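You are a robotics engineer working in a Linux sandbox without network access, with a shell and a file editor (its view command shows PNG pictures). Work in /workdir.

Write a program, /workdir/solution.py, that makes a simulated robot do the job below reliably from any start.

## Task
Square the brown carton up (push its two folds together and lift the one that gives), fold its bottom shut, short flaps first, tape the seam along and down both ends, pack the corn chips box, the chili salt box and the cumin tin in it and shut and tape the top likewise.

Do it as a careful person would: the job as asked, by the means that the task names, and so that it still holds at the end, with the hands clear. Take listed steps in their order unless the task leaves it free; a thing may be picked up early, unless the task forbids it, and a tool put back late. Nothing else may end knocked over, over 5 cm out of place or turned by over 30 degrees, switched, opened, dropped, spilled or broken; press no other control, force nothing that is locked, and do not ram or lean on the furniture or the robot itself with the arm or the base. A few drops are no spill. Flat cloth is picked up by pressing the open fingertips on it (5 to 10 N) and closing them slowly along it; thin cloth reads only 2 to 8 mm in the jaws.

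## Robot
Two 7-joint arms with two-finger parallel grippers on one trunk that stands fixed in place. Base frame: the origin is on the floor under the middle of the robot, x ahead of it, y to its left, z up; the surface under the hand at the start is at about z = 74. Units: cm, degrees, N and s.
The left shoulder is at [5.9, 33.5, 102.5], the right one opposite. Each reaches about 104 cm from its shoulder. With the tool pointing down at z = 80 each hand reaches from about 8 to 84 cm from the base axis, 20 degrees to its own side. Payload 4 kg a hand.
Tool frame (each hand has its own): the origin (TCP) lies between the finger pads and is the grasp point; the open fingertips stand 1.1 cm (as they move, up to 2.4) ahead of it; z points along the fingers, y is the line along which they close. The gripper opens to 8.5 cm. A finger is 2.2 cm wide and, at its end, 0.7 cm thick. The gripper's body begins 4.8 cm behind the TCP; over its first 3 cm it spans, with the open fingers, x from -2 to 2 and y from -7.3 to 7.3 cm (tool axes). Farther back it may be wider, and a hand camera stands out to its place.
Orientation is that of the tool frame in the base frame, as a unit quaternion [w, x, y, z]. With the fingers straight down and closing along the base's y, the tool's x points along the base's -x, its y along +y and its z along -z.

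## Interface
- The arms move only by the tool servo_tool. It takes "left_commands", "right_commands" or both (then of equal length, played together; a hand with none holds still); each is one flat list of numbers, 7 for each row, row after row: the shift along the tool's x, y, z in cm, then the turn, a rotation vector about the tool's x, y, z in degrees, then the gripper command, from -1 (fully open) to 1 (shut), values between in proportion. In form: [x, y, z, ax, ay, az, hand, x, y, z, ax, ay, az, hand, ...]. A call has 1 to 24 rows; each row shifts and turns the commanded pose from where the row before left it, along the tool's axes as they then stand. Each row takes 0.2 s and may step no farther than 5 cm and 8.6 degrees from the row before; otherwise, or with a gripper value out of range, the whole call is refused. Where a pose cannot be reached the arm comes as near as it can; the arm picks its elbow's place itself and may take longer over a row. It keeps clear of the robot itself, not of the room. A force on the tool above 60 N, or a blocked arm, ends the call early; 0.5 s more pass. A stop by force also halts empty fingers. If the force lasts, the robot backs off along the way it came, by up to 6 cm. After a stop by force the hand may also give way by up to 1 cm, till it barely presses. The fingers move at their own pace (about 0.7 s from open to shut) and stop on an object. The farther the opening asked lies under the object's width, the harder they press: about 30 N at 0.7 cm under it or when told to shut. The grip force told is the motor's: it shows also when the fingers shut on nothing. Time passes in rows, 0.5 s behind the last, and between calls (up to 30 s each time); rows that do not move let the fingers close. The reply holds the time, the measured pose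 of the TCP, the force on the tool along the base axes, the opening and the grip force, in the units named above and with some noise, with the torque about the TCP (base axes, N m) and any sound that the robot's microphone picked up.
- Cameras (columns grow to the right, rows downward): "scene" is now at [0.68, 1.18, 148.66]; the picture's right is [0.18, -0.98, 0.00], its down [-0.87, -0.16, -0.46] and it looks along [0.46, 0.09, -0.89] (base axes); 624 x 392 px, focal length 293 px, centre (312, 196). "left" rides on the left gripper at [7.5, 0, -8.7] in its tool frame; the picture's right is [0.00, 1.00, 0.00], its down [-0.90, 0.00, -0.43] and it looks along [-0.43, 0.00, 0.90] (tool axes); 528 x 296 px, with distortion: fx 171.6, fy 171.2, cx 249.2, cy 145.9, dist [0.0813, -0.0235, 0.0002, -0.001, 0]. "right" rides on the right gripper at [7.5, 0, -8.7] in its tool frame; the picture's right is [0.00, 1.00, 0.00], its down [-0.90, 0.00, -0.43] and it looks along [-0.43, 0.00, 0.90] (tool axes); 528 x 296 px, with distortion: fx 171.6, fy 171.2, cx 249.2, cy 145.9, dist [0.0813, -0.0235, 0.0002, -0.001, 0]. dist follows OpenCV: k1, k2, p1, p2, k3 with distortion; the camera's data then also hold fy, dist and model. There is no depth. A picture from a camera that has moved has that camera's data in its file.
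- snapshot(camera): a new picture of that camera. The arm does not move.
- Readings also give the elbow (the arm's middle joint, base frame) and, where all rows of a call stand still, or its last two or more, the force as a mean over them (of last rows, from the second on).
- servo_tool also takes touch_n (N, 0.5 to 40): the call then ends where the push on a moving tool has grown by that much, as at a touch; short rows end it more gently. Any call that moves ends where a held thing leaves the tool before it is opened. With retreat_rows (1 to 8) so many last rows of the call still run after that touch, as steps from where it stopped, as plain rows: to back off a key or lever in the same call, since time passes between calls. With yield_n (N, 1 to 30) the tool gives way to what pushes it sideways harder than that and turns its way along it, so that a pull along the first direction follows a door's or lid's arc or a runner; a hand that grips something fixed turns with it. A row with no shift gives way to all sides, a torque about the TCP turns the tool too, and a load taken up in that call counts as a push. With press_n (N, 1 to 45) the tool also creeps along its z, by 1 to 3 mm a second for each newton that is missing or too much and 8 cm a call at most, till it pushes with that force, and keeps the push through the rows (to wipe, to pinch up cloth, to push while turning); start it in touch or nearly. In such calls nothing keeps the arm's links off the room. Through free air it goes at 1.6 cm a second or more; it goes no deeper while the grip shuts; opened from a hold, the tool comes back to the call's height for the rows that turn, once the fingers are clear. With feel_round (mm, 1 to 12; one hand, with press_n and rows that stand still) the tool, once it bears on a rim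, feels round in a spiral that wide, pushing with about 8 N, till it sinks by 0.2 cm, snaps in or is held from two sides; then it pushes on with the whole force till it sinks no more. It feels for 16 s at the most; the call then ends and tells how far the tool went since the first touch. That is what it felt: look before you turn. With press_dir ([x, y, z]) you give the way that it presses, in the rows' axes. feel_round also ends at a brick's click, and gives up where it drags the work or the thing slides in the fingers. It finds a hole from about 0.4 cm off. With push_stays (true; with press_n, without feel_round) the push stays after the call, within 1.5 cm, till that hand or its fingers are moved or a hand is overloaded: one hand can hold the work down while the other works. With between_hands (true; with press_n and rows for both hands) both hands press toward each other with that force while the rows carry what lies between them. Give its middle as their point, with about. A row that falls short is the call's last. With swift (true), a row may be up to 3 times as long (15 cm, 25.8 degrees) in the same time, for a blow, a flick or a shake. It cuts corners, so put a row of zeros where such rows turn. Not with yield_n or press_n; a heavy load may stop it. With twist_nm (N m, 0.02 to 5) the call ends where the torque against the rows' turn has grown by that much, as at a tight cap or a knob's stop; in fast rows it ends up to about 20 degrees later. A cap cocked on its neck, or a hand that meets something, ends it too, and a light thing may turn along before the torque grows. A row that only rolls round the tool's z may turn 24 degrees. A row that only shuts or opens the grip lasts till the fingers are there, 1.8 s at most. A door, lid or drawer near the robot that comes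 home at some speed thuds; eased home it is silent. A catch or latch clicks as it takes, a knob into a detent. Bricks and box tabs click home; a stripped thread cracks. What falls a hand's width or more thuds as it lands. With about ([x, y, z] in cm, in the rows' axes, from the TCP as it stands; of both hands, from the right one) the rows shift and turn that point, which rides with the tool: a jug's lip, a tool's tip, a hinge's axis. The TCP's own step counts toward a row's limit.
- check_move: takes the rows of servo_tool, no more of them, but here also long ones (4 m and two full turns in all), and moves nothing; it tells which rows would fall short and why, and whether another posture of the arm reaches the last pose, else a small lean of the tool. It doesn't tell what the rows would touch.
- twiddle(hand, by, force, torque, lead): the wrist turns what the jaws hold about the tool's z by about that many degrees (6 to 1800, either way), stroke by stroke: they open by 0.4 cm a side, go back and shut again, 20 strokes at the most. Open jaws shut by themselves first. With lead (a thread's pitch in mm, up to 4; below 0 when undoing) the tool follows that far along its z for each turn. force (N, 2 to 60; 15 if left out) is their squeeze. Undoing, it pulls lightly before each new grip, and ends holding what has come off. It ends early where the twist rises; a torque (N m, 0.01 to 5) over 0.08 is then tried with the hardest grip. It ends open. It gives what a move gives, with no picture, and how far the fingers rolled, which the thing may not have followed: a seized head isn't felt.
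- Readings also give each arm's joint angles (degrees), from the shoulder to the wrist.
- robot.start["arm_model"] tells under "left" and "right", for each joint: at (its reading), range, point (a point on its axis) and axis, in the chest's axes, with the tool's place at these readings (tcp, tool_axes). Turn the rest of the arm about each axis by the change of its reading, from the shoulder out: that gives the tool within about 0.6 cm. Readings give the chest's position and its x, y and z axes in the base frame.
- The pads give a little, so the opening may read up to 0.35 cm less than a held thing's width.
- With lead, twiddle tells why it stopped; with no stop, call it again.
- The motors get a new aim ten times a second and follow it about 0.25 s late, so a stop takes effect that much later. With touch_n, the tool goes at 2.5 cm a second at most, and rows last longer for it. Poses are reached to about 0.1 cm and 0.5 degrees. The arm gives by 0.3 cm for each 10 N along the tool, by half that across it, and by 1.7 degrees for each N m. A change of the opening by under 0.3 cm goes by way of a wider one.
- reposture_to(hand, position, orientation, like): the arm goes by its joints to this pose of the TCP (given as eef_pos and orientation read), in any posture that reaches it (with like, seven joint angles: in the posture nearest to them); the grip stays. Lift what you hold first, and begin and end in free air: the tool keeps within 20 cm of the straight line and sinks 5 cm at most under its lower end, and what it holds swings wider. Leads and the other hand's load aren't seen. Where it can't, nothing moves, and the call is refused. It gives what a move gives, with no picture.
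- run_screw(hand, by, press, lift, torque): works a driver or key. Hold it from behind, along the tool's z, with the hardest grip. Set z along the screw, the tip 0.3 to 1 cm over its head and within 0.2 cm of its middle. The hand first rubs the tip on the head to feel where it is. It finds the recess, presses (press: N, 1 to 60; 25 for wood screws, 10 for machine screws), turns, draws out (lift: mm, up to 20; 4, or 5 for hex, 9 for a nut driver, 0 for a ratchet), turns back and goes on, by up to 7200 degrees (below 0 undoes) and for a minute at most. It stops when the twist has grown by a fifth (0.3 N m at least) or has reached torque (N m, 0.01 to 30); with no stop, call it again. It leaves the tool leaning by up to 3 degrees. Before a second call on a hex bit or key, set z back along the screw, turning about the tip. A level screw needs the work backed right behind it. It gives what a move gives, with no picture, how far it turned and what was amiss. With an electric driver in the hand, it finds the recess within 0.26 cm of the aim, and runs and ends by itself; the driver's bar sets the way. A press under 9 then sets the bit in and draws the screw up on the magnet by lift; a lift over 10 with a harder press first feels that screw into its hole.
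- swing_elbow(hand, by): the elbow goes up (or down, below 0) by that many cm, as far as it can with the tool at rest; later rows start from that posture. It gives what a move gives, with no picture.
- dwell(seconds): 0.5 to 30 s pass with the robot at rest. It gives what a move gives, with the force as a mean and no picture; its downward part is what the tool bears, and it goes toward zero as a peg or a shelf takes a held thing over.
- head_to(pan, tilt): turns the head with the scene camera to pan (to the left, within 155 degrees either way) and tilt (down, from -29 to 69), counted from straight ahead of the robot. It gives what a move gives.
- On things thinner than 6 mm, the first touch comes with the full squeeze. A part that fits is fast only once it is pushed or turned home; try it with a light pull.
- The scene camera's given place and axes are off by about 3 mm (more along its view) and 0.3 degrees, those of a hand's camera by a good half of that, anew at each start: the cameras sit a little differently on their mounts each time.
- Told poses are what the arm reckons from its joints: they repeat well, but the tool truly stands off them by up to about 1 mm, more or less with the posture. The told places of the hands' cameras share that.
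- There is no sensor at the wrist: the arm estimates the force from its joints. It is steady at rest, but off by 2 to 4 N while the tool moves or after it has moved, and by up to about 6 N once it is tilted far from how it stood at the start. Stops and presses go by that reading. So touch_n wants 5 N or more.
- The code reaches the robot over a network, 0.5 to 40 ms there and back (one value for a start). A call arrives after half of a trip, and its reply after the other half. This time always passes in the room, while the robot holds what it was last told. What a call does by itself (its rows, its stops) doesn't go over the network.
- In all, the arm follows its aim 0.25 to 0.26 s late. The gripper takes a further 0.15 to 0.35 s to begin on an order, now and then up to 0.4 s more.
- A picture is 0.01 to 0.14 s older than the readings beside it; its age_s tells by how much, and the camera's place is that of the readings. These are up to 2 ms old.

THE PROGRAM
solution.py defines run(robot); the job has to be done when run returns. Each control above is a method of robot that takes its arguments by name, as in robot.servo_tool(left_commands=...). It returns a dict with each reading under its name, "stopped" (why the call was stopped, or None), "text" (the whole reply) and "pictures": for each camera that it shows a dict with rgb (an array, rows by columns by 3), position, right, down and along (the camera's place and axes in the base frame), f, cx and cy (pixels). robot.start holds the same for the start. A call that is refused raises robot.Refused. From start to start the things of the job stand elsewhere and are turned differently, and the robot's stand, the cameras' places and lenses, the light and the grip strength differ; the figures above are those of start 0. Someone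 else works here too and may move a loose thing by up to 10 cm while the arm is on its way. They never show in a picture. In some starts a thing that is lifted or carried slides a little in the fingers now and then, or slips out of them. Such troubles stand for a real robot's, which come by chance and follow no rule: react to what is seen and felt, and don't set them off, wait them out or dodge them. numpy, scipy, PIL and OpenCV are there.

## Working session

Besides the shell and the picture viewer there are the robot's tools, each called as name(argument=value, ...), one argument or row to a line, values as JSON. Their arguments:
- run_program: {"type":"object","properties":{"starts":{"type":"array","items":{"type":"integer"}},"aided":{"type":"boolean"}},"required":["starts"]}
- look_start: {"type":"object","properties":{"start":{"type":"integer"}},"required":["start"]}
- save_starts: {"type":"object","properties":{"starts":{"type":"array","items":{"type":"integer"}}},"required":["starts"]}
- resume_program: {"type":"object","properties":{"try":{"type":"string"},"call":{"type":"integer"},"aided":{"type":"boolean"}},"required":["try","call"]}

Start 0 reads:
time: 0.0
left_eef_pos: [49.56, 22.28, 98.06]
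left_orientation: [0.0, -0.001, 1.0, 0.0]
left_force: [0.0, 0.0, 0.0]
left_torque: [0.0, 0.0, 0.0]
left_grip_width: 8.53
left_gripper_force: 0.0
left_joint angles: [-14.0, 28.2, -42.3, 89.9, 19.8, 69.5, 148.1]
left_elbow: [24.8, 38.42, 139.8]
right_eef_pos: [48.98, -23.63, 98.43]
right_orientation: [0.001, 0.0, 1.0, 0.0]
right_force: [0.0, 0.0, 0.0]
right_torque: [0.0, 0.0, 0.0]
right_grip_width: 8.53
right_gripper_force: 0.2
right_joint angles: [-23.8, 31.7, -56.9, 90.9, 27.5, 72.4, 142.3]
right_elbow: [25.52, -42.48, 138.6]
chest position: [-0.01, -0.01, 102.46]
chest axes: [[1.0, 0.0004, 0.0], [-0.0004, 1.0, 0.0], [0.0, 0.0, 1.0]]
head pan, tilt: [10.6, 62.4]
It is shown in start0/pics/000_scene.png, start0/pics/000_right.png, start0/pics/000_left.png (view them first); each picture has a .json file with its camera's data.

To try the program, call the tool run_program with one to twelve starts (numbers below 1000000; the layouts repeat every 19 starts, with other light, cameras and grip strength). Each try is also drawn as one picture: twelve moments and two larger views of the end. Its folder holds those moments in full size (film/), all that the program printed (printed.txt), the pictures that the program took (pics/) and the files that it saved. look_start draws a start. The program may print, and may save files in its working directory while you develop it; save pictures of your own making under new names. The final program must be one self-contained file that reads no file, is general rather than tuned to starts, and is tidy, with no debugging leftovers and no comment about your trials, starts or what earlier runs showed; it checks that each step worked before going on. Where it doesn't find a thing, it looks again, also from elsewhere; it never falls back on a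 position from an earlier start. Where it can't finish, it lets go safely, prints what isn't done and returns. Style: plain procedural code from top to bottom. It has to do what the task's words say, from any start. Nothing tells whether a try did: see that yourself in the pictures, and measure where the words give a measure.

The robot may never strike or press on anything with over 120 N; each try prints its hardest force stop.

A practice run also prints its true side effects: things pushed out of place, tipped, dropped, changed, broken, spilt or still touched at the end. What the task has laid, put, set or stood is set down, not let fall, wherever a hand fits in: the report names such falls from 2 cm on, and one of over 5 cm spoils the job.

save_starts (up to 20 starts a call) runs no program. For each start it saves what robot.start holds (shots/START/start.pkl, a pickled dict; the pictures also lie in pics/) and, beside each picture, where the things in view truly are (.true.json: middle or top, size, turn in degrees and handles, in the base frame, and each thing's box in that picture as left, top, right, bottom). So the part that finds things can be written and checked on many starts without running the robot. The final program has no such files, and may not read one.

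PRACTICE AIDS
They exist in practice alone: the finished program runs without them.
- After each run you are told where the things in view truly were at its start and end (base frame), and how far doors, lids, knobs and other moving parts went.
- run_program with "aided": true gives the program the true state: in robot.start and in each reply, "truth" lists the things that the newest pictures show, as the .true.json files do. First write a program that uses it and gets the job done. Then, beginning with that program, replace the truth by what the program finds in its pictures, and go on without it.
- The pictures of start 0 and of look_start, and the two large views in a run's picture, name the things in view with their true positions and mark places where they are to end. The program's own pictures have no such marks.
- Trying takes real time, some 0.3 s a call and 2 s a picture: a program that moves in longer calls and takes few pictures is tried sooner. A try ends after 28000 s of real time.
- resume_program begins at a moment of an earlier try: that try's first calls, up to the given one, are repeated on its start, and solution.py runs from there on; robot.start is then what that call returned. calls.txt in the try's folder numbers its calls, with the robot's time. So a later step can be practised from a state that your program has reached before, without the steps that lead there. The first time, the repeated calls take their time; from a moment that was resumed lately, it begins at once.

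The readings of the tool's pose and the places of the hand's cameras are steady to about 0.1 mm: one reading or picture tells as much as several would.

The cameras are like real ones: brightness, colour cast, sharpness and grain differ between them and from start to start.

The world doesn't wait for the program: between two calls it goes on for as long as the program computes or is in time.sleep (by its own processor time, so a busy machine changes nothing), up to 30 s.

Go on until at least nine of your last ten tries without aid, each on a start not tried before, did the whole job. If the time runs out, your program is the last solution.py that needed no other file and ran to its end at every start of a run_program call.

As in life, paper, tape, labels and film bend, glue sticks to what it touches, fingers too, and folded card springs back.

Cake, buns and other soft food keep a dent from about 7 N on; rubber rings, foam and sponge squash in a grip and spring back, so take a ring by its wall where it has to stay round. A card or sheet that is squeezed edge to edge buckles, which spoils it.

```bash
cd /workdir; ls -laR . | head -50; cat start0/pics/*.json; nproc; free -g; python3 -c "import numpy, scipy, cv2, PIL; print(numpy.__version__, scipy.__version__, cv2.__version__, PIL.__version__)"; pip list 2>/dev/null
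```

```text
.:
total 16
drwxr-xr-x  4 agent agent 4096 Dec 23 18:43 .
drwxr-xr-x 22 root  root  4096 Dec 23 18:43 ..
drwxr-xr-x  2 agent agent 4096 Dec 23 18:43 pics
drwxr-xr-x  3 agent agent 4096 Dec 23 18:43 start0

./pics:
total 8
drwxr-xr-x 2 agent agent 4096 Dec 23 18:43 .
drwxr-xr-x 4 agent agent 4096 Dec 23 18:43 ..

./start0:
total 12
drwxr-xr-x 3 agent agent 4096 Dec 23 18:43 .
drwxr-xr-x 4 agent agent 4096 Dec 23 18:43 ..
drwxr-xr-x 2 agent agent 4096 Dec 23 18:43 pics

./start0/pics:
total 820
drwxr-xr-x 2 agent agent   4096 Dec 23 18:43 .
drwxr-xr-x 3 agent agent   4096 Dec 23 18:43 ..
-rw-r--r-- 1 agent agent    270 Jan  1  1970 000_left.json
-rw-r--r-- 1 agent agent 199064 Jan  1  1970 000_left.png
-rw-r--r-- 1 agent agent    270 Jan  1  1970 000_right.json
-rw-r--r-- 1 agent agent 251442 Jan  1  1970 000_right.png
-rw-r--r-- 1 agent agent    193 Jan  1  1970 000_scene.json
-rw-r--r-- 1 agent agent 361495 Jan  1  1970 000_scene.png
{"position": [41.99, 22.25, 106.76], "right": [-0.001, 1.0, -0.0007], "down": [0.903, 0.0011, 0.4297], "along": [0.4297, -0.0002, -0.903], "f": 171.6, "cx": 249.2, "cy": 145.9, "fy": 171.2, "dist": [0.0813, -0.0235, 0.0002, -0.001, 0], "model": "radial", "age_s": 0.035}{"position": [41.43, -23.66, 107.18], "right": [0.0009, 1.0, 0.0013], "down": [0.9023, -0.0013, 0.431], "along": [0.431, 0.0007, -0.9023], "f": 171.6, "cx": 249.2, "cy": 145.9, "fy": 171.2, "dist": [0.0813, -0.0235, 0.0002, -0.001, 0], "model": "radial", "age_s": 0.052}{"position": [0.68, 1.18, 148.66], "right": [0.185, -0.9827, 0.0], "down": [-0.8709, -0.1639, -0.4633], "along": [0.4553, 0.0857, -0.8862], "f": 293.3, "cx": 312.0, "cy": 196.0, "age_s": 0.047}2
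               total        used        free      shared  buff/cache   available
Mem:               3           0           3           0           0           3
Swap:              0           0           0
2.3.5 1.16.1 4.12.0 12.3.0
```

View /workdir/start0/pics/000_scene.png

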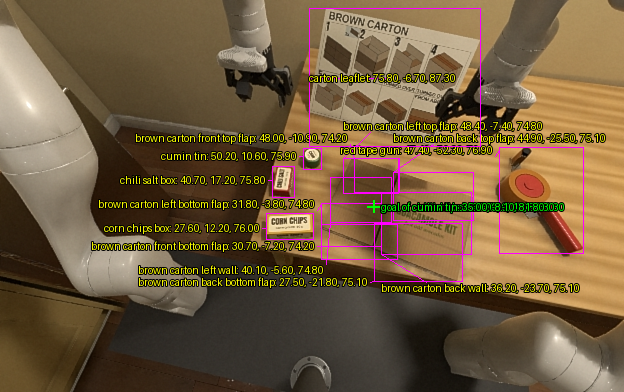

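View /workdir/start0/pics/000_left.png

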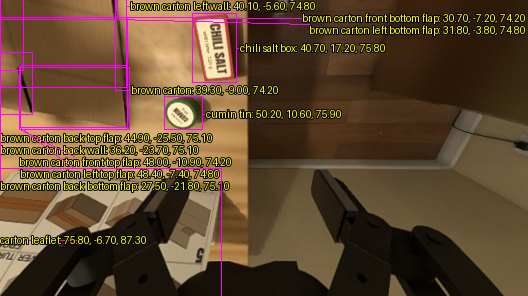

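View /workdir/start0/pics/000_right.png

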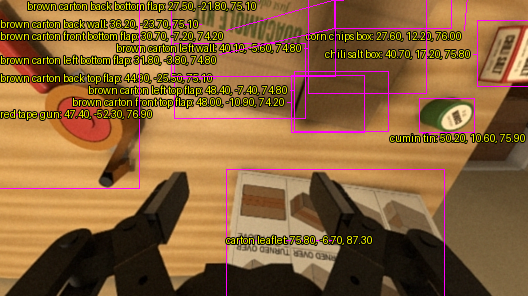

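save_starts(
  starts=[0,1,2,3,4,5,6,7,8,9,10,11,12,13,14,15,16,17,18],
)

```text
shots/0: start.pkl, pics/000_scene.true.json, pics/000_right.true.json, pics/000_left.true.json
shots/1: start.pkl, pics/000_scene.true.json, pics/000_right.true.json, pics/000_left.true.json
shots/2: start.pkl, pics/000_scene.true.json, pics/000_right.true.json, pics/000_left.true.json
shots/3: start.pkl, pics/000_scene.true.json, pics/000_right.true.json, pics/000_left.true.json
shots/4: start.pkl, pics/000_scene.true.json, pics/000_right.true.json, pics/000_left.true.json
shots/5: start.pkl, pics/000_scene.true.json, pics/000_right.true.json, pics/000_left.true.json
shots/6: start.pkl, pics/000_scene.true.json, pics/000_right.true.json, pics/000_left.true.json
shots/7: start.pkl, pics/000_scene.true.json, pics/000_right.true.json, pics/000_left.true.json
shots/8: start.pkl, pics/000_scene.true.json, pics/000_right.true.json, pics/000_left.true.json
shots/9: start.pkl, pics/000_scene.true.json, pics/000_right.true.json, pics/000_left.true.json
shots/10: start.pkl, pics/000_scene.true.json, pics/000_right.true.json, pics/000_left.true.json
shots/11: start.pkl, pics/000_scene.true.json, pics/000_right.true.json, pics/000_left.true.json
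shots/12: start.pkl, pics/000_scene.true.json, pics/000_right.true.json, pics/000_left.true.json
shots/13: start.pkl, pics/000_scene.true.json, pics/000_right.true.json, pics/000_left.true.json
shots/14: start.pkl, pics/000_scene.true.json, pics/000_right.true.json, pics/000_left.true.json
shots/15: start.pkl, pics/000_scene.true.json, pics/000_right.true.json, pics/000_left.true.json
shots/16: start.pkl, pics/000_scene.true.json, pics/000_right.true.json, pics/000_left.true.json
shots/17: start.pkl, pics/000_scene.true.json, pics/000_right.true.json, pics/000_left.true.json
shots/18: start.pkl, pics/000_scene.true.json, pics/000_right.true.json, pics/000_left.true.json
```

```bash
cd /workdir; ls -la shots/0 shots/0/pics; cat shots/0/pics/000_scene.true.json; echo; python3 -c "
import pickle
s=pickle.load(open('shots/0/start.pkl','rb'))
for k,v in s.items():
    if k=='pictures':
        for c,p in v.items(): print(c,{a:(b.shape if a=='rgb' else b) for a,b in p.items()})
    else: print(k,v)
"
```

```text
shots/0:
total 1652
drwxr-xr-x  3 agent agent    4096 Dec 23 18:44 .
drwxr-xr-x 21 agent agent    4096 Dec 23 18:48 ..
drwxr-xr-x  2 agent agent    4096 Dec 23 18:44 pics
-rw-r--r--  1 agent agent 1676484 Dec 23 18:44 start.pkl

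shots/0/pics:
total 792
drwxr-xr-x 2 agent agent   4096 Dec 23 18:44 .
drwxr-xr-x 3 agent agent   4096 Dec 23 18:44 ..
-rw-r--r-- 1 agent agent    270 Jan  1  1970 000_left.json
-rw-r--r-- 1 agent agent 182666 Jan  1  1970 000_left.png
-rw-r--r-- 1 agent agent   2981 Jan  1  1970 000_left.true.json
-rw-r--r-- 1 agent agent    270 Jan  1  1970 000_right.json
-rw-r--r-- 1 agent agent 240883 Jan  1  1970 000_right.png
-rw-r--r-- 1 agent agent   3019 Jan  1  1970 000_right.true.json
-rw-r--r-- 1 agent agent    193 Jan  1  1970 000_scene.json
-rw-r--r-- 1 agent agent 352039 Jan  1  1970 000_scene.png
-rw-r--r-- 1 agent agent   3031 Jan  1  1970 000_scene.true.json
{"time_s": 0.0, "things": [{"name": "brown carton", "centre": [39.3, -9.0, 74.2], "size": [22.0, 10.1, 0.4], "yaw": -102.0, "tilt": 0, "foot_top_z": [74.0, 74.3]}, {"name": "corn chips box", "centre": [27.6, 12.2, 76.0], "size": [12.0, 5.5, 4.0], "yaw": -76.0, "tilt": 0, "foot_top_z": [74.0, 78.0], "box": [266, 213, 313, 239]}, {"name": "brown carton inside", "top": [35.0, -8.1, 81.8], "size": [20.8, 13.8], "yaw": -102.0}, {"name": "chili salt box", "centre": [40.7, 17.2, 75.8], "size": [8.0, 4.8, 3.6], "yaw": 5.0, "tilt": 0, "foot_top_z": [74.0, 77.6], "box": [272, 166, 294, 197]}, {"name": "cumin tin", "centre": [50.2, 10.6, 75.9], "size": [5.2, 5.2, 3.8], "yaw": -141.0, "tilt": 0, "foot_top_z": [74.0, 77.8], "box": [303, 148, 321, 169]}, {"name": "brown carton back top flap", "centre": [44.9, -25.5, 75.1], "handles": [[47.8, -26.2, 75.1]], "moves": "turns", "axis": [0.21, 0.98, 0.0], "pivot": [41.2, -24.7, 75.1], "now": 0.0, "shut_open": [90.0, 0.0], "box": [393, 172, 473, 220]}, {"name": "brown carton back wall", "centre": [36.2, -23.7, 75.1], "moves": "turns", "axis": [-0.98, 0.21, 0.0], "pivot": [33.9, -34.4,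 74.9], "now": 178.0, "shut_open": [90.0, 0.0], "box": [381, 192, 471, 254]}, {"name": "brown carton front top flap", "centre": [48.0, -10.9, 74.2], "handles": [[50.9, -11.5, 74.2]], "moves": "turns", "axis": [-0.21, -0.98, 0.0], "pivot": [44.3, -10.1, 74.2], "now": 0.0, "shut_open": [90.0, 0.0], "box": [354, 158, 399, 192]}, {"name": "brown carton left top flap", "centre": [48.4, -7.4, 74.8], "handles": [[51.3, -8.0, 74.8]], "moves": "turns", "axis": [0.21, 0.98, -0.03], "pivot": [44.6, -6.6, 74.8], "now": 0.0, "shut_open": [90.0, 0.0], "box": [343, 158, 398, 193]}, {"name": "brown carton left wall", "centre": [40.1, -5.6, 74.8], "moves": "turns", "axis": [-0.98, 0.21, 0.0], "pivot": [38.5, -12.9, 74.9], "now": 2.0, "shut_open": [90.0, 0.0], "box": [330, 177, 391, 222]}, {"name": "brown carton back bottom flap", "centre": [27.5, -21.8, 75.1], "handles": [[23.9, -24.7, 75.1]], "moves": "turns", "axis": [-0.21, -0.98, 0.0], "pivot": [31.2, -22.6, 75.1], "now": 0.0, "shut_open": [90.0, 0.0], "box": [374, 223, 462, 281]}, {"name": "brown carton front bottom flap", "centre": [30.7, -7.2, 74.2], "handles": [[28.5, -3.0, 74.2]], "moves": "turns", "axis": [0.21, 0.98, 0.0], "pivot": [34.4, -8.0, 74.2], "now": 0.0, "shut_open": [90.0, 0.0], "box": [321, 224, 397, 259]}, {"name": "red tape gun", "centre": [47.4, -52.3, 76.9], "size": [30.7, 12.5, 5.8], "yaw": 25.0, "tilt": 0, "foot_top_z": [74.0, 79.8], "handles": [[39.7, -57.9, 76.9]], "box": [499, 147, 583, 253]}, {"name": "carton leaflet", "centre": [75.8, -6.7, 87.3], "size": [42.0, 19.3, 26.5], "yaw": -99.0, "tilt": 0, "foot_top_z": [74.0, 100.5], "box": [309, 8, 480, 146]}, {"name": "brown carton left bottom flap", "centre": [31.8, -3.8, 74.8], "handles": [[28.4, -5.5, 74.9]], "moves": "turns", "axis": [-0.21, -0.98, 0.03],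 "pivot": [35.5, -4.6, 74.8], "now": 0.0, "shut_open": [90.0, 0.0], "box": [321, 203, 381, 246]}]}
stopped None
text time: 0.0
left_eef_pos: [49.56, 22.28, 98.06]
left_orientation: [0.0, -0.001, 1.0, 0.0]
left_force: [0.0, 0.0, 0.0]
left_torque: [0.0, 0.0, 0.0]
left_grip_width: 8.53
left_gripper_force: 0.0
left_joint angles: [-14.0, 28.2, -42.3, 89.9, 19.8, 69.5, 148.1]
left_elbow: [24.8, 38.42, 139.8]
right_eef_pos: [48.98, -23.63, 98.43]
right_orientation: [0.001, 0.0, 1.0, 0.0]
right_force: [0.0, 0.0, 0.0]
right_torque: [0.0, 0.0, 0.0]
right_grip_width: 8.53
right_gripper_force: 0.2
right_joint angles: [-23.8, 31.7, -56.9, 90.9, 27.5, 72.4, 142.3]
right_elbow: [25.52, -42.48, 138.6]
chest position: [-0.01, -0.01, 102.46]
chest axes: [[1.0, 0.0004, 0.0], [-0.0004, 1.0, 0.0], [0.0, 0.0, 1.0]]
head pan, tilt: [10.6, 62.4]
time 0.0
left_eef_pos [49.56, 22.28, 98.06]
left_orientation [0.0, -0.001, 1.0, 0.0]
left_force [0.0, 0.0, 0.0]
left_torque [0.0, 0.0, 0.0]
left_grip_width 8.53
left_gripper_force 0.0
left_joint angles [-14.0, 28.2, -42.3, 89.9, 19.8, 69.5, 148.1]
left_elbow [24.8, 38.42, 139.8]
right_eef_pos [48.98, -23.63, 98.43]
right_orientation [0.001, 0.0, 1.0, 0.0]
right_force [0.0, 0.0, 0.0]
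right_torque [0.0, 0.0, 0.0]
right_grip_width 8.53
right_gripper_force 0.2
right_joint angles [-23.8, 31.7, -56.9, 90.9, 27.5, 72.4, 142.3]
right_elbow [25.52, -42.48, 138.6]
chest position [-0.01, -0.01, 102.46]
chest axes [[1.0, 0.0004, 0.0], [-0.0004, 1.0, 0.0], [0.0, 0.0, 1.0]]
head pan, tilt [10.6, 62.4]
scene {'position': array([  0.68,   1.18, 148.66]), 'right': array([ 0.185 , -0.9827,  0.    ]), 'down': array([-0.8709, -0.1639, -0.4633]), 'along': array([ 0.4553,  0.0857, -0.8862]), 'f': 293.3, 'cx': 312.0, 'cy': 196.0, 'age_s': 0.047, 'rgb': (392, 624, 3)}
right {'position': array([ 41.43, -23.66, 107.18]), 'right': array([9.0e-04, 1.0e+00, 1.3e-03]), 'down': array([ 0.9023, -0.0013,  0.431 ]), 'along': array([ 4.310e-01,  7.000e-04, -9.023e-01]), 'f': 171.6, 'cx': 249.2, 'cy': 145.9, 'fy': 171.2, 'dist': array([ 0.0813, -0.0235,  0.0002, -0.001 ,  0.    ]), 'model': 'radial', 'age_s': 0.052, 'rgb': (296, 528, 3)}
left {'position': array([ 41.99,  22.25, 106.76]), 'right': array([-1.e-03,  1.e+00, -7.e-04]), 'down': array([0.903 , 0.0011, 0.4297]), 'along': array([ 4.297e-01, -2.000e-04, -9.030e-01]), 'f': 171.6, 'cx': 249.2, 'cy': 145.9, 'fy': 171.2, 'dist': array([ 0.0813, -0.0235,  0.0002, -0.001 ,  0.    ]), 'model': 'radial', 'age_s': 0.035, 'rgb': (296, 528, 3)}
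arm_model {'left': {'at': [-14.03, 28.22, -42.28, 89.91, 19.82, 69.54, 148.12], 'range': [[-175.0, 175.0], [-126.0, 126.0], [-175.0, 175.0], [2.0, 145.0], [-175.0, 175.0], [-117.0, 117.0], [-175.0, 175.0]], 'point': [[6.0, 33.0, -12.84], [5.87, 33.52, 0.0], [15.37, 36.55, 18.54], [24.77, 38.42, 37.28], [41.11, 27.56, 30.22], [49.54, 22.31, 26.53], [49.54, 22.28, 9.78]], 'axis': [[0.0, 0.0, -1.0], [-0.2425, 0.9702, 0.0], [0.4588, 0.1147, 0.8811], [0.3957, 0.8615, -0.3182], [0.7963, -0.4944, -0.3484], [0.5273, 0.8497, -0.0003], [0.0008, -0.0009, -1.0]], 'slides': [False, False, False, False, False, False, False], 'tcp': [49.55, 22.27, -4.42], 'tool_axes': [[-1.0, -0.001, -0.0008], [-0.001, 1.0, -0.0009], [0.0008, -0.0009, -1.0]]}, 'right': {'at': [-23.83, 31.7, -56.92, 90.94, 27.53, 72.38, 142.33], 'range': [[-175.0, 175.0], [-126.0, 126.0], [-175.0, 175.0], [2.0, 145.0], [-175.0, 175.0], [-117.0, 117.0], [-175.0, 175.0]], 'point': [[6.0, -33.0, -12.84], [5.78, -33.49, 0.0], [15.64, -38.54, 17.9], [25.48, -42.5, 36.08], [40.94, -29.87, 30.09], [48.94, -23.68, 26.91], [48.96, -23.66, 10.16]], 'axis': [[0.0, 0.0, 1.0], [0.4039, 0.9148, 0.0], [-0.4807, 0.2123, -0.8508], [-0.4316, 0.7873, 0.4403], [-0.7553, -0.5823, 0.3007], [-0.6107, 0.7919, -0.0006], [-0.002, -0.0008, 1.0]], 'slides': [False, False, False, False, False, False, False], 'tcp': [48.99, -23.65, -4.04], 'tool_axes': [[-1.0, 0.0006, -0.002], [0.0006, 1.0, 0.0008], [0.002, 0.0008, -1.0]]}}
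```

```bash
cd /workdir; mkdir -p view; python3 -c "
from PIL import Image
im=Image.open('shots/0/pics/000_scene.png'); im.resize((1872,1176),Image.LANCZOS).save('view/a.png')
ims=[Image.open(f'shots/{i}/pics/000_scene.png') for i in range(19)]
for k in range(2):
    W=Image.new('RGB',(624*3,392*4))
    for j,im in enumerate(ims[k*10:k*10+10]): W.paste(im,(624*(j%3),392*(j//3)))
    W.save(f'view/all{k}.png')
"
```

```text
(no output)
```

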